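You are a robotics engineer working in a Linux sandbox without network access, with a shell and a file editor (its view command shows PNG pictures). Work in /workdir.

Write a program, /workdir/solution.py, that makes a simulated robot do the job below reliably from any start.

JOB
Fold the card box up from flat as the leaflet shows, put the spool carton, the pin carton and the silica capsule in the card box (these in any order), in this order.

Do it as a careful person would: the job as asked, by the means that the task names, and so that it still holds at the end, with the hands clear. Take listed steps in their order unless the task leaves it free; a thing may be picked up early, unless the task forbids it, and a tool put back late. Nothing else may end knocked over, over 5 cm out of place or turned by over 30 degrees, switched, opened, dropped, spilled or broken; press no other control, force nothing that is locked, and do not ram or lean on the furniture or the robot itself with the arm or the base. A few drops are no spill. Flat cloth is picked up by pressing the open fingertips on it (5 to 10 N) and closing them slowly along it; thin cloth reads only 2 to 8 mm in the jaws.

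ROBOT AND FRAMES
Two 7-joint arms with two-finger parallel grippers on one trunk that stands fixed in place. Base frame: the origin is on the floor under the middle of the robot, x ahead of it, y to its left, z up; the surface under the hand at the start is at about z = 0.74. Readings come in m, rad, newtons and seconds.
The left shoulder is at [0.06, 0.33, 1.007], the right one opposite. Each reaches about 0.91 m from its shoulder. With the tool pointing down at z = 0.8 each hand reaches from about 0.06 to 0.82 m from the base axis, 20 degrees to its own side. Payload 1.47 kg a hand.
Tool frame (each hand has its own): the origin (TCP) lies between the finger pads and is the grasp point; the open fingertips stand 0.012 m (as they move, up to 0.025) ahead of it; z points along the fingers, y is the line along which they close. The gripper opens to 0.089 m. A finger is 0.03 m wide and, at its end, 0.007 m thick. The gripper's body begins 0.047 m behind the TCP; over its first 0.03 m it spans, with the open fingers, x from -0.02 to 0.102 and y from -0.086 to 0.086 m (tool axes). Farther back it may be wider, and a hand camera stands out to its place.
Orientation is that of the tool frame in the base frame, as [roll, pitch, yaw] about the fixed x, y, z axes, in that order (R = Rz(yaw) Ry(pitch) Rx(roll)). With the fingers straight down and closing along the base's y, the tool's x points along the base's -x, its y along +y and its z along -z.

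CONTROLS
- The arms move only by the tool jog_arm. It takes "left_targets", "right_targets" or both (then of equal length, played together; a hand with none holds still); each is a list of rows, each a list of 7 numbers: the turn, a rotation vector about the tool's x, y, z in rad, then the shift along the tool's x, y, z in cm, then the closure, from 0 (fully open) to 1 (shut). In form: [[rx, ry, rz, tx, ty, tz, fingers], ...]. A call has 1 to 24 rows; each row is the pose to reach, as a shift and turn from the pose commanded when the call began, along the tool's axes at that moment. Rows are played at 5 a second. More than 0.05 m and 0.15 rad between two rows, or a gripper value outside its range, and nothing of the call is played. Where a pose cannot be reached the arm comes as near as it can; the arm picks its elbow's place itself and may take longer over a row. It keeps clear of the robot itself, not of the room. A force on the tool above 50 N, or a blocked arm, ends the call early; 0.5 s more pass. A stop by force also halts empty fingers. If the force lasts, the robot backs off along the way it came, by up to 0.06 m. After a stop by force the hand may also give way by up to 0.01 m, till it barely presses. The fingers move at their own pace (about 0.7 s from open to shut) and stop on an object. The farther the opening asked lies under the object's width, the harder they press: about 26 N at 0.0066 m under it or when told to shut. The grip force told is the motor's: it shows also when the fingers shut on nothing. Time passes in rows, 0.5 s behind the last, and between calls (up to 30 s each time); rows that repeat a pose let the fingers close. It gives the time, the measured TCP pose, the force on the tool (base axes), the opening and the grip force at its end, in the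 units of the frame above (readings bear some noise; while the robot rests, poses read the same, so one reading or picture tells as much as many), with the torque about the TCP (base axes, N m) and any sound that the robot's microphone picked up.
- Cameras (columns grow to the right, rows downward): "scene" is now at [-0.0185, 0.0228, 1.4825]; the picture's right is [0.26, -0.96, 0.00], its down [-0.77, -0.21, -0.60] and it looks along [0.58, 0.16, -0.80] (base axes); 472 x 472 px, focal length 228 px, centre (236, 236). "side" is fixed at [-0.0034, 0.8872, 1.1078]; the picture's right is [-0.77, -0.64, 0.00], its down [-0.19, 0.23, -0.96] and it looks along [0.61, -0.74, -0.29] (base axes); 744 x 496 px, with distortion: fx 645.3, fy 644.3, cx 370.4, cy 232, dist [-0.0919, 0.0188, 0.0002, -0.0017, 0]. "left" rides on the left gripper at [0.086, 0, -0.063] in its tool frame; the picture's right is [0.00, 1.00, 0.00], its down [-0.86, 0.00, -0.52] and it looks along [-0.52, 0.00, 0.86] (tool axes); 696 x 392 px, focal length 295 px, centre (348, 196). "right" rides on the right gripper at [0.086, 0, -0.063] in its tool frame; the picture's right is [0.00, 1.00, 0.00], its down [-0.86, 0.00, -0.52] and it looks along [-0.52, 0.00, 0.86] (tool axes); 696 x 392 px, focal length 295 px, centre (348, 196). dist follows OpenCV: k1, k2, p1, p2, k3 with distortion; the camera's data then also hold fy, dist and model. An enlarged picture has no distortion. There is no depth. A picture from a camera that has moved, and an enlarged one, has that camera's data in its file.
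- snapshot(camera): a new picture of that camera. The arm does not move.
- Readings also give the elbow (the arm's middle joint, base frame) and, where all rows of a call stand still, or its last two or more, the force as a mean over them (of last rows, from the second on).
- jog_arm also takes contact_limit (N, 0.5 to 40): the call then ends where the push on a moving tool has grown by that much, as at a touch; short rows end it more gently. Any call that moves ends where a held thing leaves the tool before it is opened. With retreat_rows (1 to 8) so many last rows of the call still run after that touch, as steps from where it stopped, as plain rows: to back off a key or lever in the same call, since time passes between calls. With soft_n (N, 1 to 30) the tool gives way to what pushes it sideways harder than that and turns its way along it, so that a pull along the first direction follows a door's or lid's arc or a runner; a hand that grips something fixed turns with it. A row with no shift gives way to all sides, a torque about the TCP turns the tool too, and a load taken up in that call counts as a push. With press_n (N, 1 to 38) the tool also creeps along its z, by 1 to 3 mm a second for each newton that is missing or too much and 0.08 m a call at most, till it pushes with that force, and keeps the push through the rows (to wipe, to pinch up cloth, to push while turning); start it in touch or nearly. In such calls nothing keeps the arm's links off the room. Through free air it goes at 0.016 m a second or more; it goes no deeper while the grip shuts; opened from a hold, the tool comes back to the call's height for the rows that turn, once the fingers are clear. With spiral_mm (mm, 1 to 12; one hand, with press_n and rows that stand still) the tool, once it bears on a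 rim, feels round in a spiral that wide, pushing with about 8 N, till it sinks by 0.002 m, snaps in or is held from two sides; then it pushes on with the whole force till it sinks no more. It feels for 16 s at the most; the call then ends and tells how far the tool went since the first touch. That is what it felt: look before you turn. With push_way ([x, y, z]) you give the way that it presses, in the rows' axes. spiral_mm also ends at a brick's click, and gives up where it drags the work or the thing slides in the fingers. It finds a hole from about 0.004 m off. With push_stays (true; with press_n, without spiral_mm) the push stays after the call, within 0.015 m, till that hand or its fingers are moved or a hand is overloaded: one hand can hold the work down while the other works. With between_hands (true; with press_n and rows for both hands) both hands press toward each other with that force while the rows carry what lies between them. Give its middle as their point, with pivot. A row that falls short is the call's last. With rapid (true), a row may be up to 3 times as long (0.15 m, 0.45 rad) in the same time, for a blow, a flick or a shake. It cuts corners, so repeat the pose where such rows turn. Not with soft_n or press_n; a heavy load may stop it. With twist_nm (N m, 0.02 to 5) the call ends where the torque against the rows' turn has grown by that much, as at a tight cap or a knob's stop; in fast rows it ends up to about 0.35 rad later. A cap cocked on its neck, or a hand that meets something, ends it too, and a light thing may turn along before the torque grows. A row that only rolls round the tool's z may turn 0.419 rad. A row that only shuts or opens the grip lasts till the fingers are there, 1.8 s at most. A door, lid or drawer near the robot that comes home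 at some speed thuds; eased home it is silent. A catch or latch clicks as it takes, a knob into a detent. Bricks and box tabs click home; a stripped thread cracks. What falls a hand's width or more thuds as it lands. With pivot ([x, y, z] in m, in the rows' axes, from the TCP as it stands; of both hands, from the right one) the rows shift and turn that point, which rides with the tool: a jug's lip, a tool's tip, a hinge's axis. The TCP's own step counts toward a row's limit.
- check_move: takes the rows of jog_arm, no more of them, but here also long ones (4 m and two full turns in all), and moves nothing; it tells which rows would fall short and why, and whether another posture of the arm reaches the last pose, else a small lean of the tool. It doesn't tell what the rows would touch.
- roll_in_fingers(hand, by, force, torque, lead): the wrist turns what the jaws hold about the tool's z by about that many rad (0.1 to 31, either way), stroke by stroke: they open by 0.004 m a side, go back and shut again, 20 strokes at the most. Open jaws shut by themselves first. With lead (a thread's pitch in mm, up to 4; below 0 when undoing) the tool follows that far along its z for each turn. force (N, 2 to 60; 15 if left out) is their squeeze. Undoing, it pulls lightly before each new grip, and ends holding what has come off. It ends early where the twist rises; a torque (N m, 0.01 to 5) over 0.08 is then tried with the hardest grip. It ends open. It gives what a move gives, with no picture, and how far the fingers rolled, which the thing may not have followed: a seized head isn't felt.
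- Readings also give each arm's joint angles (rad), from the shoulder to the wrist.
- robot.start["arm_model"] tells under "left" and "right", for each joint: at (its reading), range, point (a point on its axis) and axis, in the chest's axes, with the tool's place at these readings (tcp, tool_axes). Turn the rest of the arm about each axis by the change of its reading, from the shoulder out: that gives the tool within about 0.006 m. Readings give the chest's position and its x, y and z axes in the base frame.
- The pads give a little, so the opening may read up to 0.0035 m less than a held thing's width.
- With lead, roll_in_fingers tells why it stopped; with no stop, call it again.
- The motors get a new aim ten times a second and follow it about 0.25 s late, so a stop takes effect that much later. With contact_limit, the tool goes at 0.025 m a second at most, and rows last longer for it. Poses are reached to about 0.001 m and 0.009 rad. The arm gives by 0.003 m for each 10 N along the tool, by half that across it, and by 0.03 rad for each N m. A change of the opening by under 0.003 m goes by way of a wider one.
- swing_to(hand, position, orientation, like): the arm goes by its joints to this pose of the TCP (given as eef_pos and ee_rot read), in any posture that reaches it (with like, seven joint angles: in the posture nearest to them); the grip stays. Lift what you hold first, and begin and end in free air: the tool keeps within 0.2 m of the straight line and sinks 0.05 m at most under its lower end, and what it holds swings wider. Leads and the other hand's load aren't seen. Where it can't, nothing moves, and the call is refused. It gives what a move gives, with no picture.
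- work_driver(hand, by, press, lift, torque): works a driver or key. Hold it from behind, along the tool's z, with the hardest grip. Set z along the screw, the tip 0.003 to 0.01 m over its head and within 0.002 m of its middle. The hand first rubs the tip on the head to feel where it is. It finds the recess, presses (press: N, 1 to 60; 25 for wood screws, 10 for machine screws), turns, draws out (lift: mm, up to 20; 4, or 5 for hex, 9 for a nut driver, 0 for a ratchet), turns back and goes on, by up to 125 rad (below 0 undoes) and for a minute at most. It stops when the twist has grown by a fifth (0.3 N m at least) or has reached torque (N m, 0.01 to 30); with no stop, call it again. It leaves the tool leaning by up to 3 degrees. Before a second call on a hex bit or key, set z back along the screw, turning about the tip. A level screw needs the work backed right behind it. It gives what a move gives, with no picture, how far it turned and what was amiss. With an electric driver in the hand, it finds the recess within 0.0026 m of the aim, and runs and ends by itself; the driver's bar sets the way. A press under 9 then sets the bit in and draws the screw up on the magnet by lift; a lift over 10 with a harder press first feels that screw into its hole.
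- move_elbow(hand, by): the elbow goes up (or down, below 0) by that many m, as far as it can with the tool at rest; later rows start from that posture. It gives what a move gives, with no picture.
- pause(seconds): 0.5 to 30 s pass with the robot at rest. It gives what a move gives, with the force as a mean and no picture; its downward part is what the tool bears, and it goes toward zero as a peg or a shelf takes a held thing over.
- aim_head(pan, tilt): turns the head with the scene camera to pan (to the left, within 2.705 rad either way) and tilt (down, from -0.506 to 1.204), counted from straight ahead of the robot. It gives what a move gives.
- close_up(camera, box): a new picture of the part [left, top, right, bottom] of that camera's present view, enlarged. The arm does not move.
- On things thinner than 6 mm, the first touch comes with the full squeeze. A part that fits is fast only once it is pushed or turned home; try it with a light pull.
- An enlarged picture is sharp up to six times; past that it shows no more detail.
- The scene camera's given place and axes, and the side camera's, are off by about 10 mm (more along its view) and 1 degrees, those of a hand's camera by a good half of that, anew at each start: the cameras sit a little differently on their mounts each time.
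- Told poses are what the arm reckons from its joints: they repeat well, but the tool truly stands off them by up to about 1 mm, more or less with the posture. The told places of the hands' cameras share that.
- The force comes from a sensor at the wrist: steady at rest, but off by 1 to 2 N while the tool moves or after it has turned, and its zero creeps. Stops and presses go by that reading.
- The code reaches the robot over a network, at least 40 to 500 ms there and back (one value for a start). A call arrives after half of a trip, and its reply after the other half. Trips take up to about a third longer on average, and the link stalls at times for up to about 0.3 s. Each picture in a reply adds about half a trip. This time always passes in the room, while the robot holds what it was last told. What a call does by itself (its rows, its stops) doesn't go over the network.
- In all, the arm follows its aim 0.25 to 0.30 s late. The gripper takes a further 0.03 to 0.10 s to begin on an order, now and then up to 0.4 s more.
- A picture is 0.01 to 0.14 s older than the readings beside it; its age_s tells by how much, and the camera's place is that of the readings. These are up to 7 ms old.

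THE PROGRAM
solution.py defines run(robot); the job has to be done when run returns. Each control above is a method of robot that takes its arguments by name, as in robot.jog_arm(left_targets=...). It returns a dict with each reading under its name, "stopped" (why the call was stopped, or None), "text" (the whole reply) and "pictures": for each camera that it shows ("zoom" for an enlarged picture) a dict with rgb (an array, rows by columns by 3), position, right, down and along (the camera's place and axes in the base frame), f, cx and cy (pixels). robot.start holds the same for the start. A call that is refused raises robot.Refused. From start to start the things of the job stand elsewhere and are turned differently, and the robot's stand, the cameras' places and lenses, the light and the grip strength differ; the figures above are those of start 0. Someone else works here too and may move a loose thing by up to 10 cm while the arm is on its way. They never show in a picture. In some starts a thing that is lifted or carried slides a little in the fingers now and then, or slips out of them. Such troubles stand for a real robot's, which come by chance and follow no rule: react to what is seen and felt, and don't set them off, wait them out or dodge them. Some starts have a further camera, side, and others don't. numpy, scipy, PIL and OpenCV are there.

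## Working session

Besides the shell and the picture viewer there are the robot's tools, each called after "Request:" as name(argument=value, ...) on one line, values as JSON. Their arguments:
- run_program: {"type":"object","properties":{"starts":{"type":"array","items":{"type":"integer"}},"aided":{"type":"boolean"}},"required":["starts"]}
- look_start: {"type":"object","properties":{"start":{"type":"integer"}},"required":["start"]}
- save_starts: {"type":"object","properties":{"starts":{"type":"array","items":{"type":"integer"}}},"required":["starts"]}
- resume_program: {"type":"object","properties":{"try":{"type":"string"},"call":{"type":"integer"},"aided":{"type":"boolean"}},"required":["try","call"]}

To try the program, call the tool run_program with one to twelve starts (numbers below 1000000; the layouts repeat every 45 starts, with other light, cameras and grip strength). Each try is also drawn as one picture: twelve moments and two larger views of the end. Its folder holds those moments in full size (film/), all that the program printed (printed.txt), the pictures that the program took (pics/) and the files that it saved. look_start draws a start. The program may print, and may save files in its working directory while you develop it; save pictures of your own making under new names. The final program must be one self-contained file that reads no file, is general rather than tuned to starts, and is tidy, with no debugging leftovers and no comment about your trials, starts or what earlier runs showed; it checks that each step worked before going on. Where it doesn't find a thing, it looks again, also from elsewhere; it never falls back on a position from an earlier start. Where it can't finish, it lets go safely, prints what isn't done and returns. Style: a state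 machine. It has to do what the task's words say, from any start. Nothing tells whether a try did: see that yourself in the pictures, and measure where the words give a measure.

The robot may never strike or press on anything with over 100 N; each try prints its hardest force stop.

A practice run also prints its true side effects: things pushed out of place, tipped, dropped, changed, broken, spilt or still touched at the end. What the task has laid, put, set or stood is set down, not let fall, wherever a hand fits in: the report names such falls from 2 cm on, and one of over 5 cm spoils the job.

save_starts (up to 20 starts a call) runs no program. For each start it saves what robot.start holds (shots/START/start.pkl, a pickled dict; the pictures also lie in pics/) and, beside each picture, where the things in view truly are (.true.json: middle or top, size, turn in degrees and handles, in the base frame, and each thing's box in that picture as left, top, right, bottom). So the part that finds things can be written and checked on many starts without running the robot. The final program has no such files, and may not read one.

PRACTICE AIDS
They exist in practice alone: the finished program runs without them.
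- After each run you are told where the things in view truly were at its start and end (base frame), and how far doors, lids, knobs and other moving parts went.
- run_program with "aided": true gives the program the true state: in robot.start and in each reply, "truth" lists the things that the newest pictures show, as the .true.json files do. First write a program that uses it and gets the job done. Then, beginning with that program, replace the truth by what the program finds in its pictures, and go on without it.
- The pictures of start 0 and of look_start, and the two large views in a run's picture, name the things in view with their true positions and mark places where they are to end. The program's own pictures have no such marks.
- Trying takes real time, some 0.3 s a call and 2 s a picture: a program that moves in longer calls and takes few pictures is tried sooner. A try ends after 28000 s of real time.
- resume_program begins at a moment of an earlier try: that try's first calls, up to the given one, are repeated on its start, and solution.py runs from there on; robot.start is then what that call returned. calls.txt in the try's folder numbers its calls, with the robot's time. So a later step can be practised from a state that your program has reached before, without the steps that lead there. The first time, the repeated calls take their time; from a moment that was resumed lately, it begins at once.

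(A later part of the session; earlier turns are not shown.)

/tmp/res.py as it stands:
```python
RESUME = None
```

```bash
cd /workdir && sed -n 520,1000p dev/main.py
```

```text
    """How far ahead the table begins, as seen from above it; None if no view shows that."""
    xs = np.arange(0.15, 0.65, 0.001)
    lines = np.stack(np.broadcast_arrays(xs, np.arange(-0.3, 0.4, 0.01)[:, None], TABLE_Z), axis=-1)
    found = []
    for view in views:
        pixels = view.project(lines)
        for table, other in zip(sample(view.table, pixels), sample(~view.table & (view.card < 0.5), pixels)):
            first = np.argmin(np.cumsum(table - other))
            if (15 < first < len(xs) - 15 and other[first - 15:first - 2].mean() > 0.9
                    and table[first + 3:first + 15].mean() > 0.9 and xs[first] < view.place[0]):
                found.append(xs[first])
    return np.median(found) if len(found) >= 10 else None


class Table:
    """The table's front and right edges, and the room between the things that stay on it."""

    CELL = 0.005
    GRID = np.stack(np.broadcast_arrays(np.arange(0.2, 1.1, CELL)[:, None], np.arange(-0.75, 0.75, CELL), TABLE_Z),
                    axis=-1)

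    def __init__(self, front, view, solids):
        pixels = view.project(self.GRID)
        bare = sample(view.table, pixels) > 0.5
        x, y = self.GRID[..., 0], self.GRID[..., 1]
        self.front = front
        self.right = y[0, np.argmax(bare.sum(axis=0) * self.CELL > 0.2)]
        loose = sample(cv2.dilate(view.silhouette(solids), disc(4)), pixels) > 0
        taken = (~bare & ~loose & (x > front + 0.02) & (y > self.right + 0.02)).astype(np.uint8)
        taken = cv2.morphologyEx(taken, cv2.MORPH_OPEN, disc(2))
        self.rooms = self.CELL * (cv2.distanceTransform(1 - taken, cv2.DIST_L2, 5)
                                  - cv2.distanceTransform(taken, cv2.DIST_L2, 5))

    def room(self, points):
        """Level distance from the nearest thing that stays; below 0 over such a thing."""
        cells = np.round((points - self.GRID[0, 0])[..., :2] / self.CELL).astype(int)
        cells = np.clip(cells, 0, np.array(self.rooms.shape) - 1)
        return self.rooms[cells[..., 0], cells[..., 1]]


# ---------------------------------------------------------------- the arms

class Arm:
    """The joints of one arm, to choose a posture with the elbow up and the wrist unflipped."""

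    def __init__(self, model, chest):
        self.zero, self.limits = np.array(model["at"]), np.array(model["range"])
        self.points, self.axes = np.array(model["point"]), np.array([unit(axis) for axis in model["axis"]])
        self.tcp = np.array(model["tcp"])
        self.tool = Rotation.from_matrix(np.array(model["tool_axes"]).T).as_matrix()
        self.chest = np.array(chest)
        self.shoulder = self.chest + self.points[1]

    def forward(self, angles):
        """The tool's pose and its Jacobian."""
        turns = Rotation.from_rotvec(self.axes * (angles - self.zero)[:, None]).as_matrix()
        turned, origin, points, axes = np.eye(3), self.chest, [], []
        for turn, point, axis in zip(turns, self.points, self.axes):
            points.append(origin + turned @ point)
            axes.append(turned @ axis)
            origin, turned = origin + turned @ (point - turn @ point), turned @ turn
        pose = Pose(origin + turned @ self.tcp, turned @ self.tool, 0)
        return pose, np.hstack([np.cross(axes, pose.place - points), 0.3 * np.array(axes)]).T

    def posture(self, goal):
        options = []
        for roll in (-2.0, 0.0, 2.0):
            angles = np.array([0.5, 0, 0, 2.0, 0, 1.0, roll])
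            for step in range(50):
                pose, jacobian = self.forward(angles)
                miss = np.concatenate([goal.place - pose.place, 0.3 * pose.axes @ pose.turn_to(goal)])
                inverse = jacobian.T @ np.linalg.inv(jacobian @ jacobian.T + 1e-4 * np.eye(6))
                change = inverse @ miss - (np.eye(7) - inverse @ jacobian)[:, 2] * 0.3 * angles[2] * (step < 40)
                angles = np.clip(angles + change * 0.3 / max(0.3, np.abs(change).max()), *self.limits.T)
            options.append((200 * np.linalg.norm(miss) + abs(angles[2]) + abs(angles[4]), angles.tolist()))
        return min(options)[1]


class Hands:
    """Moves the two tools through poses given in the base frame."""

    def __init__(self, robot):
        self.robot, self.reply = robot, robot.start
        self.arms = {hand: Arm(robot.start["arm_model"][hand], robot.start["chest position"]) for hand in SIDE}
        self.aim = {hand: self.measured(hand) for hand in SIDE}
        self.holding = dict.fromkeys(SIDE)
        self.clicks = 0

    def note(self, reply):
        self.reply = reply
        self.clicks += sum(line.count("click") for line in reply["text"].splitlines() if line.startswith("heard"))

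    def measured(self, hand):
        axes = Rotation.from_euler("xyz", self.reply[hand + "_ee_rot"]).as_matrix()
        return Pose(self.reply[hand + "_eef_pos"], axes, self.reply[hand + "_grip_width"])

    def fingers(self):
        return [finger for hand in SIDE for finger in self.measured(hand).fingers()]

    def reach(self, hand, points):
        """Level offset of points from this hand's shoulder."""
        return (points - self.arms[hand].shoulder) * [1, 1, 0]

    def rows(self, paths, step):
        """Cuts the paths into rows that are short enough, as {hand: pose} each."""
        rows, last = [], self.aim
        for index in range(max(map(len, paths.values()))):
            goal = {hand: path[min(index, len(path) - 1)] for hand, path in paths.items()}
            count = 1 + int(max(max(np.linalg.norm(pose.place - last[hand].place) / step,
                                    np.linalg.norm(last[hand].turn_to(pose)) / 0.14) for hand, pose in goal.items()))
            rows += [{hand: last[hand].toward(pose, (i + 1) / count) for hand, pose in goal.items()}
                     for i in range(count)]
            last = goal
        return rows

    def go(self, paths, step=0.03, **manner):
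        """Plays {hand: poses}. Tells whether a touch ended it; any other stop is a setback."""
        rows = self.rows(paths, step)
        while rows:
            played, targets = rows[:24], {}
            for hand in paths:
                base = self.aim[hand]
                targets[hand + "_targets"] = [
                    np.concatenate([base.turn_to(row[hand]), (row[hand].place - base.place) @ base.axes * 100,
                                    [np.clip(1 - row[hand].width / OPEN, 0, 1)]]).tolist() for row in played]
            self.note(self.robot.jog_arm(**targets, **manner))
            stopped, text = self.reply["stopped"], self.reply["text"]
            short = "out of reach" in text
            ended = re.search(r"stopped in row (\d+)", text)
            done = min(int(ended.group(1)), len(played)) if ended else len(played)
            for hand, pose in played[done - 1].items():
                unsure = stopped or short or "press_n" in manner
                self.aim[hand] = self.measured(hand).opened(pose.width) if unsure else pose
            self.check_holds()
            if stopped and "as much as was asked" in text:
                return True
            if short or (stopped and "left the tool" not in text):
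                raise Setback(f"an arm was held up ({stopped or 'out of reach'})")
            rows = rows[max(done, 1):]
        return False

    def check_holds(self):
        for hand, width in self.holding.items():
            if width and self.measured(hand).width < width / 2:
                self.holding[hand] = None
                raise Setback(f"the {hand} hand lost what it held")

    def wait(self, seconds):
        self.note(self.robot.pause(seconds=seconds))

    def press(self, hand, force):
        """Bears down with this force and stays so. The aim also moves inward, as the loaded arm gives outward."""
        level_at_start = self.aim[hand].place[2]
        give = 0.0005 * (UP + 0.62 * unit(self.reach(hand, self.aim[hand].place)))
        for _ in range(6):
            felt = np.array(self.reply[hand + "_wrist_force"])
            if felt[2] > force - 3:
                return
            change = 0.0002 * felt * [1, 1, 0] - give * (force - felt[2])
            self.go({hand: [self.aim[hand].shifted(change)] * 2}, step=0.002)
            if self.measured(hand).place[2] < level_at_start - 0.008:
                break
        raise Setback(f"the {hand} hand found nothing firm to press on")

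    def grip(self, hand, width, slack):
        """Shuts the fingers and checks that they hold something of this width."""
        self.go({hand: [self.aim[hand].opened(0)] * 4})
        held = self.measured(hand).width
        if abs(held - width) > slack:
            raise Setback(f"the {hand} hand shut to {held * 1000:.0f} mm instead of {width * 1000:.0f} mm")
        self.holding[hand] = held

    def release(self, hand, width):
        self.holding[hand] = None
        self.go({hand: [self.aim[hand].opened(width)] * 3})

    def rise(self, hand):
        """Takes the tool straight up, clear of the work."""
        missing = TABLE_Z + CLEAR - self.aim[hand].place[2]
        if missing > 0.005:
            self.go({hand: [self.aim[hand].raised(missing)]})

    def rest_pose(self, hand):
        return Pose([0.33, SIDE[hand] * 0.52, TABLE_Z + 0.24], tool_axes(-UP, AHEAD), self.aim[hand].width)

    def swing(self, hand, pose, bound_for=None):
        """Goes by the joints to a pose in free air, in the posture that suits where it is bound for next."""
        def direct(goal, like):
            self.note(self.robot.swing_to(hand=hand, position=goal.place.tolist(), like=self.arms[hand].posture(like),
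                                          orientation=Rotation.from_matrix(goal.axes).as_euler("xyz").tolist()))
            stopped = self.reply["stopped"]
            self.aim[hand] = (self.measured(hand) if stopped else goal).opened(self.aim[hand].width)
            if stopped:
                raise Setback(f"the {hand} arm was held up ({stopped})")

        self.rise(hand)
        try:
            direct(pose, bound_for or pose)
        except self.robot.Refused:
            between = Pose([0.45, SIDE[hand] * 0.33, TABLE_Z + 0.3], tool_axes(-UP, AHEAD), 0)
            direct(between, between)
            direct(pose, bound_for or pose)

    def rest(self, *hands):
        """Takes hands aside, out of the way and out of the head camera's view of the table."""
        for hand in hands:
            if np.linalg.norm(self.aim[hand].place - self.rest_pose(hand).place) > 0.01:
                self.swing(hand, self.rest_pose(hand))


# ---------------------------------------------------------------- finger poses for the folds

def wall_finger(box, angle, radius=0.05, behind=0.002):
    """The right hand's fingertip behind the front wall when that is folded to this angle.

    Where it has to bear down, it also draws toward the crease, so that the blank is not shoved away.
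    """
    forward = np.interp(angle, [20, 90], [0.55, 0.15]) - 7 * (radius - 0.05)
    drawn = np.interp(angle, [125, 155], [0, 0.005])
    v = -WALL - radius * cos(angle) - behind * sin(angle) + np.interp(angle, [0, 50], [0, 0.003]) - drawn
    z = CARD / 2 + radius * sin(angle) - behind * cos(angle) - drawn
    return Pose.of_tips(box.point(-0.015 - drawn, v, z), tool_axes(forward * box.v + 0.45 * box.u - UP, box.v), corner=1)


def ear_finger(box, end, wall, angle, height=0.016):
    """The fingers behind an ear when that is folded to this angle."""
    out, inward = end * box.u, -wall * box.v
    along, behind = out * cos(angle) + inward * sin(angle), out * sin(angle) - inward * cos(angle)
    hinge = box.point(end * EAR, wall * (WALL + 0.003), height)
    return Pose.of_tips(hinge + 0.04 * along + 0.016 * behind, tool_axes(-0.1 * out - 0.1 * box.v - UP, box.v))


def flap_finger(box, end, angle, radius=0.112):
    """The fingertips under an end flap that stands at this angle."""
    out = end * box.u
    along, below = out * cos(angle) + UP * sin(angle), out * sin(angle) - UP * cos(angle)
    return Pose.of_tips(box.point(end * OUTER, 0, CARD / 2) + radius * along + 0.005 * below,
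                        tool_axes(-out - UP, box.v))


def straddle(box, end, u, z, width, lean):
    """Open fingers over an end wall, leaning outward, with the inner fingertip at (u, z)."""
    middle = box.point(end * (u + width / 2 * cos(lean)), 0, z - width / 2 * sin(lean))
    return Pose.of_tips(middle, tool_axes(-UP * cos(lean) - end * box.u * sin(lean), box.v), width)


def roll_fingers(box, end, angle):
    """One finger backs the outer wall; the other bears on the inner wall, which points up at 90 and down at 270.

    Toward the end that finger rises against the other, so that the tabs ride over the floor to their slots.
    """
    radius, top = np.interp(angle, [180, 240], [0.042, 0.052]), min(angle, 180)
    u = OUTER + (INNER - TOP) * cos(top) + radius * cos(angle) + CARD / 2 * sin(angle)
    z = RIM - CARD / 2 + (INNER - TOP) * sin(top) + radius * sin(angle) - CARD / 2 * cos(angle)
    z = max(z, np.interp(angle, [245, 270], [0.018, 0.022]))
    lean = np.interp(angle, [160, 180, 220, 245, 270], [45, 40, 12, -8, -1])
    backed = (OUTER + 0.002 - u) / cos(lean) + (RIM - z) * max(0, -sin(lean))
    return straddle(box, end, u, z, min(0.075, backed + np.interp(angle, [130, 175], [0.04, 0])), lean)


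# ---------------------------------------------------------------- the job

class Job:
    """The state machine. Each state does one piece of work, checks it and names the next state."""

    TRIES = {"survey": 4, "make_room": 16, "slide": 10, "fold_wall": 7, "turn_box": 7, "fold_ear": 10,
             "raise_end": 7, "roll_end": 7, "pack": 14, "check": 4}

    def __init__(self, robot):
        self.robot, self.hands = robot, Hands(robot)
        self.tries = Counter()
        self.cameras = self.overview = self.box = self.spot = self.table = None
        self.items = {}
        self.holder = self.held_wall = self.picked_at = None
        self.walls_up = self.ears_in = 0
        self.raised, self.locked, self.packed = set(), set(), set()

    def run(self):
        state, trouble = "survey", None
        while state != "done":
            self.tries[state] += 1
            if self.tries[state] > self.TRIES[state]:
                break
            try:
                state = getattr(self, state)()
            except (Setback, self.robot.Refused) as setback:
                trouble = setback
                print(f"{state}: {setback}")
                self.withdraw()
        self.withdraw()
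        if state == "done":
            print("The box is folded and holds the spool carton, the pin carton and the silica capsule.")
        else:
            undone = ["folding the box"] * (len(self.locked) < 2)
            undone += [f"putting the {name} in" for name in ITEMS if name not in self.packed]
            print(f"Gave up at '{state}' (last trouble: {trouble}). Not done: {', '.join(undone) or 'the last check'}.")

    def withdraw(self):
        """Puts back what is carried, lets go and takes both hands aside; the steadying hand goes last."""
        hands = self.hands
        for hand in ("left", "right") if self.holder == "right" else ("right", "left"):
            try:
                if (hands.holding[hand] or 0) > 0.02:
                    self.carry(hand, self.picked_at, RIM + 0.015)
                    self.set_down(hand, self.picked_at)
            except (Setback, self.robot.Refused) as setback:
                print(f"putting back: {setback}")
            try:
                width = hands.measured(hand).width
                if hands.holding[hand] or hand == self.holder or width > hands.aim[hand].width + 0.002:
                    hands.release(hand, min(OPEN, width + 0.016))
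                hands.rest(hand)
            except (Setback, self.robot.Refused) as setback:
                print(f"withdrawing: {setback}")
        self.holder = None

    # ------------------------------------------------------------ looking

    def view(self, camera):
        reply = self.robot.snapshot(camera=camera)
        return View(self.cameras[camera], reply["pictures"][camera], self.hands.fingers())

    def close_view(self, point, radius):
        """An enlarged picture from the head camera round a point."""
        middle, half = self.overview.project(point), radius * self.overview.scale(point)
        corner = np.clip(middle - half, 0, np.array(self.overview.card.shape[::-1]) - 2 * half)
        reply = self.robot.close_up(camera="scene", box=[int(edge) for edge in (*corner, *(corner + 2 * half))])
        return View(self.cameras["scene"], reply["pictures"]["zoom"], self.hands.fingers())

    def view_from_above(self, hand, point, heading=0.0, height=0.2):
        """Takes a hand's camera over a point, as far as the arm reaches with ease, and gives its view."""
        place = point * [1, 1, 0] + UP * (TABLE_Z + height)
        offset = self.hands.reach(hand, place)
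        place += unit(offset) * np.clip(np.linalg.norm(offset), 0.3, 0.66) - offset
        self.hands.swing(hand, Pose(place, tool_axes(-UP, level(heading)), 0))
        return self.view(hand)

    def observe(self, *views, unsure=(), otherwise=None):
        """Finds the box anew in these views and one from the head.

        Unsure creases may stand at any angle. If that doesn't fit, the search starts from the
        angles in otherwise and takes no crease for granted.
        """
        views = [*views, self.close_view(self.box.point(0, 0, 0.03), 0.33)]

        def fitted(start, creases):
            box = search_box(start, views, creases)
            box = fit_box(box, views, {name: 8 if name in creases else 4 if abs(box[name]) > 10 else 0.5
                                       for name in CREASES})
            return max(misfit(box, view) for view in views), box

        fits = [fitted(self.box, unsure)]
        if fits[0][0] > 6e-4:
            fits.append(fitted(self.box.but(otherwise or {}), [name for name in CREASES if name[0] != "top"]))
        area, box = fits[-1] if fits[-1][0] < 0.8 * fits[0][0] else fits[0]
        if area > 25e-4 or max(card_area(box, view) for view in views) < 60e-4:
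            raise Setback("the box does not look as it should")
        self.box = box.facing_robot()
        return self.box

    def find(self, name):
        """Finds an item from the head, and failing that from above with either hand."""
        places = [(self.items[name].middle, 0.2)] if name in self.items else []
        side = np.sign(ITEMS[name]["place"]) or -1
        places += [(np.array([0.58, y * side, TABLE_Z]), 0.38) for y in (0.3, -0.3)]
        for place, radius in places:
            if item := find_item(name, self.close_view(place, radius)):
                self.items[name] = item
                return item
        self.let_go()
        for place in [self.box.centre] + [np.array([x, y * side, TABLE_Z]) for y in (0.3, -0.3) for x in (0.45, 0.65)]:
            hand = "left" if place[1] > 0 else "right"
            self.hands.rest(OTHER[hand])
            if item := find_item(name, self.view_from_above(hand, place, height=0.28)):
                self.items[name] = item
                return item
        raise Setback(f"the {name} is not to be seen")

    def look_round(self, hand, name, view):
        """Looks from three sides at an item that this hand's view shows not to lie flat."""
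        for place, _ in patches(name, view)[:1]:
            heading = bearing(self.hands.reach(hand, place))
            if item := find_tumbled(name, [self.view_from_above(hand, place, heading + turn) for turn in (-80, 0, 80)]):
                return item
        raise Setback(f"the {name} is not to be made out under the hand")

    def survey(self):
        """Finds the blank, corrects the cameras' places by its known outline, and maps the table."""
        self.hands.rest("right", "left")
        self.robot.aim_head(pan=(0.0, 0.3, -0.3, 0.0)[self.tries["survey"] - 1], tilt=0.92)
        self.cameras = {"scene": Camera(0.02, 0.015), "left": Camera(0.012, 0.008), "right": Camera(0.012, 0.008)}
        self.overview = self.view("scene")
        box = find_blank(self.overview)
        if box is None:
            raise Setback("the flat box is not to be seen")
        views = [self.close_view(box.centre, 0.33)]
        for hand, side in SIDE.items():
            stations = ((-90, 0, -0.05), (0, 0.03, -0.08), (0, 0.05, 0.17), (90, -0.1, 0.05))
            views += [self.view_from_above(hand, box.centre + [x, y * side, 0], heading * side, 0.25)
                      for heading, x, y in stations]
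            self.hands.rest(hand)
        self.box = fit_box(box, views, {}, list(self.cameras.values())).facing_robot()
        front = front_edge(views[1:])
        if front is None or max(misfit(self.box, view) for view in views) > 12e-4:
            raise Setback("the views of the flat box and the table do not agree")
        solids = self.box.folded("solid") + [self.find(name).solid() for name in ITEMS]
        self.hands.rest(*SIDE)
        self.table = Table(front, self.view("scene"), solids)
        self.spot = self.choose_spot()
        return "make_room"

    # ------------------------------------------------------------ room to work

    def work_distance(self, spot, points):
        """How far points lie from all that the blank and the fingers sweep over when it is folded at a spot."""
        local = spot.local(points)
        distances = [beyond(local, 0.39, 0.025), beyond(local, 0.18, 0.135), beyond(local, 0.245, 0.07)]
        if self.walls_up < 2:
            distances.append(np.linalg.norm(local[..., :2], axis=-1) - 0.255)
        if self.walls_up == 0:
            for part in np.linspace(0.1, 1.1, 11):
                local = self.box.toward(spot, part).local(points)
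                distances += [beyond(local, 0.245, 0.07), beyond(local, EAR_TIP, WALL_EDGE)]
        return np.min(distances, axis=0)

    def in_the_way(self, spot):
        return [name for name, item in self.items.items() if self.work_distance(spot, item.solid()).min() < 0.015]

    def choose_spot(self):
        """The place to fold at: a long wall overhangs the table, both arms reach and little has to be moved."""
        def cost(spot):
            swept = Table.GRID[self.work_distance(spot, Table.GRID) <= 0]
            cramped = max(0, 0.03 - self.table.room(swept).min()) + max(0, self.table.right + 0.4 - spot["y"])
            return 30 * cramped + len(self.in_the_way(spot)) + 4 * abs(spot["y"] - 0.04)

        x = self.table.front + WALL + 0.026
        return min((Box({"x": x, "y": y, "yaw": 0.0})
                    for y in span(np.interp(x, [0.35, 0.5], [0, -0.04]), np.interp(x, [0.35, 0.5], [0.04, 0.12]), 0.01)),
                   key=cost)

    def at_spot(self, ease=1.0):
        slacks = {"x": 0.006, "y": 0.012, "yaw": 3}
        return all(abs(self.box[key] - self.spot[key]) < ease * slack for key, slack in slacks.items())

    def parking_place(self, hand, item):
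        """The nearest place for an item that is out of the way, well on the table and in reach."""
        grid, radius = Table.GRID, item.length / 2
        reach = np.linalg.norm(self.hands.reach(hand, grid), axis=-1)
        margins = [self.work_distance(self.spot, grid) - radius - 0.025, self.table.room(grid) - radius - 0.04,
                   grid[..., 0] - self.table.front - radius - 0.03, grid[..., 1] - self.table.right - radius - 0.02,
                   self.outside_walls(grid) - radius - 0.04, reach - 0.32, 0.73 - reach]
        margins += [other.distance(grid) - radius - 0.035 for other in self.items.values() if other.name != item.name]
        margin = np.min(margins, axis=0)
        merit = 20 * np.minimum(margin, 0.02) - np.linalg.norm(grid - item.middle, axis=-1) - (margin < 0)
        best = np.unravel_index(np.argmax(merit), merit.shape)
        if margin[best] < -0.01:
            raise Setback(f"there is no room to put the {item.name} aside")
        return grid[best]

    def make_room(self):
        """Puts aside an item that lies in the way of the folding, or goes on with that if none does."""
        self.let_go()
        self.hands.rest(*SIDE)
        self.observe()
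        for name in ITEMS:
            self.find(name)
        names = self.in_the_way(self.spot)
        if not names:
            return ("slide", "turn_box", "fold_ear")[self.walls_up]
        self.put_aside(*self.pick(self.items[names[-1]]))
        return "make_room"

    def put_aside(self, hand, item, held):
        """Lays an item, which this hand holds in this pose, flat on a free part of the table."""
        way = self.parking_place(hand, item) - item.foot()
        obstacles = self.obstacles(item.name)
        goal = min((held.turned(item.middle, UP, turn).shifted(way) for turn in range(0, 360, 15)),
                   key=lambda pose: self.awkwardness(hand, pose.opened(item.width + 0.028), obstacles))
        self.carry(hand, goal, 0.042 if self.walls_up == 0 else RIM + 0.015)
        self.items[item.name] = item.carried(held, goal)
        self.set_down(hand, goal, self.items[item.name])
```

```bash
cd /workdir && sed -n 1000,1500p dev/main.py; cat dev/x_drop.py; cat b.sh
```

```text
        self.set_down(hand, goal, self.items[item.name])

    # ------------------------------------------------------------ handling the items

    def outside_walls(self, points):
        """How far points lie outside the walls of the folded box; below 0 within them."""
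        return beyond(self.box.local(points), EAR, WALL)

    def obstacles(self, name):
        """Points on those edges of the box and of the other items that stand up from the table."""
        points = np.concatenate([np.concatenate(self.box.folded("edge"))[:, :2].reshape(-1, 3)]
                                + [other.solid() for other in self.items.values() if other.name != name])
        return points[points[:, 2] > TABLE_Z + 0.01]

    def awkwardness(self, hand, pose, obstacles):
        """A cost for a pose: little room for the camera and the fingers, a wrist near its limit, a low camera."""
        camera = pose.place + pose.axes @ [0.1, 0, -0.063]
        sides = np.array([pose.place + pose.axes @ [x, y, 0.01] for x in (-FINGER, FINGER) for y in (-0.045, 0.045)])
        clearance = pose.clearance(obstacles)
        tight = (max(0, 0.02 - self.table.room(camera) - 0.3 * (camera[2] - TABLE_Z))
                 + max(0, 0.03 - self.table.room(sides).min()) + max(0, 0.012 - clearance))
        twist = abs(wrap(bearing(pose.axes[:, 0]) - bearing(self.hands.reach(hand, pose.place))))
        askew = abs(pose.axes[2, 1]) + max(0, -pose.axes[2, 0])
        return 100 * tight + 10 * (clearance < 0.002) + twist / 180 + 20 * (twist > 165) + 10 * askew

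    def best_grasp(self, hand, item, obstacles):
        """The best pose of the open fingers round an item, and its cost. They lean outward at the end of the reach."""
        offset = self.hands.reach(hand, item.middle)
        lean = rotation(np.cross(offset, UP), np.clip((np.linalg.norm(offset) - 0.70) / 0.0036, 0, 40))
        options = []
        for closing, part, gap in product(item.across(), (0, -0.2, 0.2, -0.4, 0.4), (0.028, 0.014)):
            fingers = closing * closing[2] - UP
            axes = lean @ tool_axes(fingers, np.cross(closing, fingers))
            tips = item.middle + part * (item.length - item.width) * item.axes[:, 0] + 0.008 * UP + 0.011 * axes[:, 2]
            pose = Pose.of_tips(tips, axes, item.width).opened(item.width + gap)
            if tips[2] > TABLE_Z + 0.01:
                options.append((pose, self.awkwardness(hand, pose, obstacles) + 2 * abs(part) - 30 * gap))
        return min(options, key=lambda option: option[1])

    def approach(self, hand, pose, distance):
        """Brings the tool to this distance behind a pose."""
        hands, back = self.hands, -pose.axes[:, 2]
        now, over = hands.aim[hand], pose.shifted(0.14 * back)
        if np.linalg.norm(now.place - over.place) > 0.035 or np.linalg.norm(now.turn_to(over)) > 0.5:
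            hands.swing(hand, over)
        hands.go({hand: [pose.shifted(0.12 * back), pose.shifted(distance * back)]})

    def pick(self, item):
        """Comes down on an item, looking again on the way, and grips it.

        Gives the hand, the item as it saw it and the tool's pose, both turned so that the fingers close level.
        """
        hands, name, hand = self.hands, item.name, "left" if item.middle[1] > 0.06 else "right"
        obstacles, floor = self.obstacles(name), CARD * (self.outside_walls(item.middle) < 0)
        hands.rest(OTHER[hand])
        self.approach(hand, self.best_grasp(hand, item, obstacles)[0], 0.12)
        view = self.view(hand)
        flat = find_item(name, view, floor, slack=0.0025)
        item = self.items[name] = flat or self.look_round(hand, name, view)
        grasp = self.best_grasp(hand, item, obstacles)[0]
        if grasp.clearance(obstacles) < 0.002:
            self.draw_clear(hand, item, obstacles)
            raise Setback(f"the {name} had to be drawn clear first")
        self.approach(hand, grasp, 0.035 if flat else 0.08)
        if flat:
            again = find_item(name, self.view(hand), floor)
            if again is None or np.linalg.norm(again.middle - item.middle) > 0.01:
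                raise Setback(f"the {name} lies elsewhere now")
        if hands.go({hand: [grasp]}, step=0.006, contact_limit=6):
            raise Setback(f"a finger met something beside the {name}")
        hands.go({hand: [grasp.opened(item.width + (grasp.width - item.width) * part) for part in (0.65, 0.35, 0.15, 0)]})
        hands.grip(hand, item.width, 0.005 + 0.025 * abs(grasp.axes[2, 1]) if flat else 0.012)
        self.picked_at = grasp.opened(0)
        closing = grasp.axes[:, 1]
        held = self.picked_at.turned(item.middle, np.cross(UP, closing), np.degrees(np.arcsin(closing[2])))
        return hand, flat or item.carried(grasp, held), held

    def draw_clear(self, hand, item, obstacles):
        """Draws an item with the shut fingertips to where the fingers can get round it."""
        def cost(way):
            scraping = sum(max(0, -item.shifted(way * part).distance(obstacles).min()) for part in (0.3, 0.6, 1))
            return 1000 * scraping + self.best_grasp(hand, item.shifted(way), obstacles)[1]

        hands, way = self.hands, min(0.035 * COMPASS[::2], key=cost)
        top = min((Pose.of_tips(item.middle + UP * item.height / 2, tool_axes(-UP, camera)) for camera in COMPASS),
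                  key=lambda pose: self.awkwardness(hand, pose, obstacles))
        self.approach(hand, top, 0.05)
        if hands.go({hand: [top.raised(-0.008)]}, step=0.004, contact_limit=3):
            hands.go({hand: [hands.aim[hand]] * 3 + [hands.aim[hand].shifted(1.2 * way)]}, step=0.004, press_n=6)
        hands.rise(hand)

    def carry(self, hand, goal, height):
        """Carries what is held to this height over a goal, turning the wrist the way that it can turn."""
        hands = self.hands
        start, end = hands.aim[hand], goal.raised(height)
        start = start.raised(end.place[2] - start.place[2])
        (from_arm, from_tool), (to_arm, to_tool) = (
            (bearing(hands.reach(hand, pose.place)), bearing(pose.axes[:, 0])) for pose in (start, end))
        turn = to_arm + wrap(to_tool - to_arm) - from_arm - wrap(from_tool - from_arm)
        path = [start.turned(start.place, UP, turn * part).shifted((end.place - start.place) * part)
                for part in np.linspace(0, 1, 4)]
        hands.go({hand: path + [end]}, step=0.025)

    def set_down(self, hand, goal, item=None):
        """Lowers what is held till it stands, and only then lets go.

        If the item, as it will be at the goal, is a sloping carton, it is laid flat about its
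        lower end, turning in a light grip.
        """
        hands = self.hands
        touched = hands.go({hand: [goal.raised(-0.012)]}, step=0.003, contact_limit=3)
        stood = hands.aim[hand]
        if not touched or stood.place[2] > goal.place[2] + 0.022:
            raise Setback("what the hand holds did not come to stand where it should")
        if item and item.slope() > 15:
            points = item.solid()
            arm = goal.place + 0.02 * goal.axes[:, 2] - points[np.argmin(points[:, 2])]
            axis = goal.axes[:, 1] * np.sign(np.cross(UP, item.axes[:, 0] * item.axes[2, 0]) @ goal.axes[:, 1])
            light = stood.opened(hands.measured(hand).width - 0.002)
            hands.go({hand: [light] * 2 + [light.shifted(rotation(axis, angle) @ arm - arm)
                                           for angle in span(0, item.slope(), 5)]}, contact_limit=20)
        hands.release(hand, hands.measured(hand).width + 0.014)
        hands.rise(hand)

    # ------------------------------------------------------------ folding

    def slide(self):
        """Draws the flat blank toward the spot with a fingertip of each hand."""
        hands, box = self.hands, self.observe()
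        if self.at_spot():
            return "fold_wall"
        length = max(np.linalg.norm(box.point(u, 0, 0) - self.spot.point(u, 0, 0)) for u in (-0.14, 0.14))
        way = [box.toward(self.spot, part) for part in np.linspace(0, min(1.05 + 0.004 / length, 0.2 / length), 5)]

        def stroke(hand):
            points = np.array([moved.point(SIDE[hand] * 0.14, 0, CARD) for moved in way])
            offsets = hands.reach(hand, points)
            lean = 22 if np.linalg.norm(offsets, axis=1).max() > 0.58 else -12
            out = unit(offsets.mean(axis=0))
            axes = tool_axes(out * sin(lean) - UP * cos(lean), AHEAD)
            return [Pose.of_tips(point, axes, corner=-np.sign(lean)) for point in points]

        strokes = {hand: stroke(hand) for hand in SIDE}
        for hand, path in strokes.items():
            if np.linalg.norm(path[0].place - hands.aim[hand].place) > 0.15:
                hands.swing(hand, path[0].raised(CLEAR - 0.02))
        hands.go({hand: [path[0].raised(0.025)] * 3 for hand, path in strokes.items()})
        if np.linalg.norm(self.observe().centre - box.centre) > 0.015:
            return "make_room"
        hands.go({hand: path[:1] for hand, path in strokes.items()}, step=0.008)
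        hands.go({hand: path[:1] * 3 + path for hand, path in strokes.items()}, step=0.007, press_n=7)
        self.box = box.toward(way[-1], 0.8)
        hands.go({hand: [hands.aim[hand].raised(0.03)] for hand in SIDE})
        hands.aim = {hand: hands.measured(hand).opened(0) for hand in SIDE}
        return "slide"

    def fold_wall(self):
        """The left hand pins the floor; the right one folds the front wall so far over that it springs back upright."""
        hands, wall = self.hands, ("wall", FRONT)
        hands.rest("right")
        box = self.observe(self.view_from_above("left", self.box.centre + 0.02 * AHEAD), unsure=[wall])
        if box[wall] < 30 and not self.at_spot(ease=1.6):
            return "make_room"
        pin = Pose.of_tips(box.point(0.025, 0.012, CARD), tool_axes(-UP - 0.4 * box.u, box.u), corner=1)
        hands.swing("left", pin.raised(CLEAR - 0.02))
        if box[wall] < 30:
            way_in = [wall_finger(box, 0, radius, 0.03) for radius in (0.078, 0.058)]
            way_in += [wall_finger(box, 0, 0.05, behind) for behind in span(0.03, 0.002, 0.004)]
            way_in += [wall_finger(box, angle) for angle in (5, 10, 15)]
        else:
            way_in = [wall_finger(box, 20, 0.085)]
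        hands.swing("right", way_in[0].raised(0.13), way_in[0])
        hands.go({"left": [pin.raised(0.1)] * 3 + [pin.raised(0.012), pin, pin], "right": [way_in[0].raised(0.07)]})
        hands.press("left", 26)
        over = 156 if box[wall] < 78 else 163
        hands.go({"right": way_in + [wall_finger(box, angle) for angle in (*span(20, 130, 10), *span(134, over, 4))]})
        hands.wait(7)
        hands.go({"right": [wall_finger(box, angle) for angle in span(over, 65, 15)]})
        hands.rest("right")
        ears = [("ear", end, FRONT) for end in SIDE.values()]
        self.box = box.but({wall: 90, **dict.fromkeys(ears, -32)})
        box = self.observe(self.view_from_above("left", box.centre + 0.02 * AHEAD), unsure=[wall, *ears])
        if box[wall] < 86:
            return "fold_wall"
        self.walls_up += 1
        return "make_room"

    def grip_wall(self, hand, wall, u):
        """Takes a long wall between the fingers, u from its middle, and holds it just short of upright."""
        hands = self.hands

        def pose(box):
            up_the_wall = UP * cos(2) + wall * box.v * sin(2)
            return Pose(box.point(u, wall * WALL, 0) + 0.05 * up_the_wall,
                        tool_axes(-up_the_wall, SIDE[hand] * box.u), 0.045)

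        hands.swing(hand, pose(self.box).raised(CLEAR - 0.05))
        hands.go({hand: [pose(self.box).raised(0.09)] * 2})
        grip = pose(self.observe(self.view(hand)))
        if np.linalg.norm(grip.raised(0.09).place - hands.aim[hand].place) > 0.02:
            raise Setback("the box lies elsewhere now")
        self.holder, self.held_wall = hand, wall
        hands.go({hand: [grip.raised(0.05), grip] + [grip.opened(width) for width in (0.03, 0.018, 0.01, 0.005)]},
                 step=0.02)
        hands.grip(hand, CARD, 0.0015)

    def let_go(self):
        if self.holder:
            hand, self.holder = self.holder, None
            self.hands.release(hand, 0.03)
            self.hands.rise(hand)

    def turn_box(self):
        """Takes the blank by its upright wall and turns it round, so that the other long wall overhangs."""
        self.hands.rest(*SIDE)
        hands, box = self.hands, self.observe()
        wall = max((FRONT, BACK), key=lambda wall: box["wall", wall])
        if wall == BACK and self.at_spot():
            return "fold_wall"
        self.grip_wall("left", wall, 0)
        box, start = self.box, hands.aim["left"]
        turn = -box["yaw"] - 180 * (wall == FRONT)
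        path = [start.turned(box.centre, UP, turn * part).shifted((self.spot.centre - box.centre) * part)
                for part in np.linspace(0, 1, 2 + int(abs(turn) / 7.5))]
        try:
            hands.go({"left": [pose.raised(0.007) for pose in path] + path[-1:] * 2})
        finally:
            now = hands.aim["left"]
            turned = now.axes @ start.axes.T
            x, y, _ = now.place + turned @ (box.centre - start.place)
            self.box = box.but({"x": x, "y": y, "yaw": bearing(turned @ box.v)}).facing_robot()
        self.let_go()
        return "turn_box"

    def steady_for(self, hand, wall=None):
        """Has the other hand hold a long wall, and gives the box as this hand then sees it.

        Unless a wall is named, it is one that sags outward, since that lifts its ears into the inner wall's way.
        """
        if wall is None:
            wall = min((FRONT, BACK), key=lambda wall: self.box["wall", wall] - 3 * (wall == self.held_wall))
        if (self.holder, self.held_wall) != (OTHER[hand], wall):
            self.let_go()
            self.hands.rest(hand)
            self.grip_wall(OTHER[hand], wall, -0.06 * SIDE[hand])
        return self.look_at_end(hand)

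    def look_at_end(self, hand, **doubts):
        view = self.view_from_above(hand, self.box.point(SIDE[hand] * 0.125, 0.01, 0), height=CLEAR)
        return self.observe(view, **doubts)

    def fold_ear(self):
        """Sweeps an ear well into the box, so that it springs back square, while the other hand holds its wall."""
        order = [("right", FRONT), ("right", BACK), ("left", BACK), ("left", FRONT)]
        if self.ears_in == len(order):
            return "raise_end"
        hand, wall = order[self.ears_in]
        hands, end, box = self.hands, SIDE[hand], self.steady_for(hand, wall)
        ear = ("ear", end, wall)
        sweep = [ear_finger(box, end, wall, angle) for angle in span(min(box[ear], 0) - 28, 146, 12)]
        back = [ear_finger(box, end, wall, angle) for angle in span(146, 60, 15)]
        hands.go({hand: [sweep[0].raised(0.075)] * 3 + sweep[:1]})
        if hands.go({hand: sweep}, contact_limit=14):
            hands.go({hand: [hands.aim[hand].shifted(0.01 * end * box.u)]})
            raise Setback("an ear is caught")
        hands.wait(4)
        hands.go({hand: back + [back[-1].raised(0.075)]})
        self.box = box.but({ear: 88})
        if self.look_at_end(hand, unsure=[ear])[ear] >= 76:
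            self.ears_in += 1
        return "fold_ear"

    def raise_end(self):
        """Tips the box a little, so that a finger gets under an end flap, and folds the outer wall up."""
        hand = next((hand for hand in ("left", "right") if hand not in self.raised), None)
        if hand is None:
            return "roll_end"
        hands, end, box = self.hands, SIDE[hand], self.steady_for(hand)
        if box["outer", end] < 30:
            held, outside = hands.aim[self.holder], flap_finger(box, end, 4, 0.15)
            tipped = [held.turned(box.point(-end * 0.2, 0, 0), end * box.v, angle) for angle in (0, 5, 2.5)]
            hands.swing(hand, outside.raised(CLEAR - 0.02))
            hands.go({hand: [outside.raised(0.02), outside, flap_finger(box, end, 5, 0.115)], self.holder: tipped[:2]})
            hands.go({hand: [flap_finger(box, end, angle) for angle in span(12, 100, 8)],
                      self.holder: tipped[1:] + [held]})
            hands.wait(3)
            hands.go({hand: [flap_finger(box, end, angle) for angle in span(100, 40, 12)]
                      + [flap_finger(box, end, 35, 0.16)]})
            self.box = box.but({("outer", end): 48})
            box = self.look_at_end(hand, unsure=[("outer", end)])
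        if box["outer", end] >= 30:
            self.raised.add(hand)
        return "raise_end"

    def roll_end(self):
        """Rolls an inner wall over the ears, squeezes it home and presses its tabs into their slots."""
        hand = next((hand for hand in ("right", "left") if hand not in self.locked), None)
        if hand is None:
            return "pack"
        hands, end, box = self.hands, SIDE[hand], self.steady_for(hand)
        creases = [(name, end) for name in ("outer", "top", "inner")]
        sprung = dict(zip(creases, (52, 50, 50)))
        hooked = box["outer", end] >= 80
        if hooked:
            path = [roll_fingers(box, end, angle) for angle in span(200, 270, 5)]
        elif box["top", end] + box["inner", end] < 45:
            path = [flap_finger(box, end, 22, 0.16)] + [flap_finger(box, end, angle) for angle in span(22, 100, 8)]
            path += [roll_fingers(box, end, angle) for angle in span(110, 270, 5)]
        else:
            path = [flap_finger(box, end, 15, 0.1)] + [flap_finger(box, end, angle, 0.055) for angle in span(30, 88, 8)]
            path += [straddle(box, end, 0.103, 0.085, 0.04, 75), straddle(box, end, 0.08, 0.088, 0.062, 60)]
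            path += [roll_fingers(box, end, angle) for angle in span(175, 270, 5)]
        hands.swing(hand, path[0].raised(0.11))
        self.box = box.but(sprung)
        hands.go({hand: [path[0].raised(0.09)] * 2 + path}, step=0.015)
        hands.grip(hand, 3 * CARD, 0.003)
        self.box = box.but(dict.fromkeys(creases, 90))
        hands.release(hand, 0.0075)
        hands.go({hand: [hands.aim[hand].raised(-0.007)] * 2}, step=0.002)
        hands.go({hand: [hands.aim[hand].raised(0.002).opened(0.012)] * 2})
        hands.release(hand, 0.03)
        box = self.look_at_end(hand, otherwise=sprung)
        if box["outer", end] < 80:
            return "roll_end"
        top = Pose.of_tips(box.point(end * EAR, 0, RIM), tool_axes(0.05 * end * box.u - UP, end * box.u))
        hands.go({hand: [top.raised(0.04)] * 2 + [top.raised(0.01), top.raised(0.002)]})
        hands.press(hand, 23)
        hands.wait(2)
        flush = hands.measured(hand).place[2] < top.place[2] - 0.001
        if self.look_at_end(hand, otherwise=sprung)["outer", end] >= 80 and (hands.clicks or (hooked and flush)):
            self.locked.add(hand)
        hands.clicks = 0
        return "roll_end"

    # ------------------------------------------------------------ packing

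    def inside(self, item):
        return item is not None and self.outside_walls(item.solid()).max() < 0.004

    def place_in_box(self, hand, item, held):
        """The pose that sets a held item on a free part of the box's floor, as near to its own place as may be."""
        box, obstacles, own = self.box, self.obstacles(item.name), ITEMS[item.name]["place"]
        options = []
        for turned, u, v in product((False, True), own + np.arange(-26, 27) * 0.005, np.arange(-4, 5) * 0.01):
            if abs(u) < 0.08:
                turn = box["yaw"] - SIDE[hand] * 90 * turned - bearing(held.axes[:, 0])
                goal = held.turned(item.middle, UP, turn).shifted(box.point(u, v, CARD) - item.foot())
                room = min(goal.opened(item.width + 0.014).clearance(obstacles),
                           item.carried(held, goal).distance(obstacles).min())
                unusual = np.hypot(u - own, v) + 0.1 * (turned != (item.name == CAPSULE))
                options.append((goal, 100 * max(0, 0.003 - room) + unusual))
        return min(options, key=lambda option: option[1])[0]

    def pack(self):
        """Sets the next item down on the floor of the box. One that has slipped in is taken up and set down anew."""
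        names = [name for name in ITEMS if name not in self.packed]
        if not names:
            return "check"
        self.let_go()
        self.hands.rest(*SIDE)
        self.observe()
        item, *_ = [self.find(name) for name in names]
        self.tries[item.name] += self.inside(item)
        if not self.inside(item) or self.tries[item.name] <= 3:
            hand, item, held = self.pick(item)
            if item.slope() > 15:
                self.put_aside(hand, item, held)
                return "pack"
            self.carry(hand, self.place_in_box(hand, item, held), RIM + 0.015)
            self.observe(self.view(hand))
            goal = self.place_in_box(hand, item, held)
            self.hands.go({hand: [goal.raised(RIM + 0.01)]})
            self.set_down(hand, goal)
            item = find_item(item.name, self.view(hand), CARD)
        if self.inside(item):
            self.items[item.name] = item
            self.packed.add(item.name)
        return "pack"

    def check(self):
        """Looks into the box: both ends must still be shut, and all three items inside."""
        self.hands.rest("left")
        view = self.view_from_above("right", self.box.point(0, -0.02, 0), height=CLEAR)
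        box = self.observe(view)
        self.locked = {hand for hand, end in SIDE.items() if box["outer", end] >= 80}
        self.packed = {name for name in ITEMS if self.inside(find_item(name, view, CARD))}
        if len(self.locked) < 2:
            return "roll_end"
        return "done" if len(self.packed) == len(ITEMS) else "pack"


def run(robot):
    Job(robot).run()

# ======================= drop experiment =======================
_rng=np.random.default_rng(); _DROP=set(); _carry=Job.carry; _pick=Job.pick; _H=[None]
def _p(s,item):
    r=_pick(s,item); _H[0]=item.name; return r
def _c(s,hand,goal,height):
    if _H[0] in _DROP and s.outside_walls(goal.place)<0 and s.outside_walls(s.hands.aim[hand].place)>0.05:
        _DROP.discard(_H[0]); go=s.hands.go; got=[]
        s.hands.go=lambda p,step: got.extend(r[hand] for r in s.hands.rows(p,0.003))
        _carry(s,hand,goal,height); del s.hands.go
        d=_rng.uniform(-0.025,0.025); i=next(i for i,p in enumerate(got) if s.outside_walls(p.place)<d)
        p=got[i].turned(got[i].place,UP,_rng.choice([0,1])*_rng.uniform(-60,60))
        go({hand:got[:i:8]+[p]}); s.hands.holding[hand]=None
        go({hand:[p.opened(OPEN),p.opened(OPEN).raised(.03),p.opened(OPEN).raised(.07)]},step=0.045)
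        raise Setback(f'DROP {_H[0]} d={d:.3f}')
    _carry(s,hand,goal,height)
Job.carry=_c; Job.pick=_p
def EXPERIMENT(job):
    for rnd in range(3):
        _DROP.update(ITEMS); job.run()
        log('PRINT ROUND',[(n[:3],np.round(truebox().local(np.array(_T[n]['centre']))*1e3).tolist(),_T[n]['tilt']) for n in ITEMS])
        if rnd==2 or len(job.locked)<2: break
        _DROP.clear(); _S[0]='out'
        for n in [CAPSULE,'pin carton','spool carton']*3:
            try:
                if job.outside_walls(job.items[n].middle)<0.05:
                    job.hands.rest(*SIDE); job.observe(); job.put_aside(*job.pick(job.find(n)))
            except Setback as e: log('PRINT out',e); job.withdraw()
        job.packed=set(); job.tries=Counter(); Job.survey=lambda s:'pack'
_print=lambda *a,**k: __import__('builtins').print(*a,**k) if k else None
#!/bin/bash
# b.sh [RUN CALL [extra.py]] : dev build (optionally resuming the state entered at CALL);  b.sh final : plain copy
cd /workdir
if [ "$1" = final ]; then cp dev/main.py solution.py; exit; fi
python3 - "$1" "$2" > /tmp/res.py <<'P'
import sys,pickle,zlib,base64,glob
r=None
if sys.argv[1] and sys.argv[1]!='-':
    f=open(glob.glob(f'runs/{sys.argv[1]}*')[0]+'/states.pkl','rb')
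    while True:
        x=pickle.load(f)
        if x[0]==int(sys.argv[2]): r=base64.b64encode(zlib.compress(pickle.dumps(x))).decode(); break
print('RESUME =',repr(r))
P
cat dev/main.py /tmp/res.py dev/wrap.py $3 > solution.py; python3 -m py_compile solution.py
```

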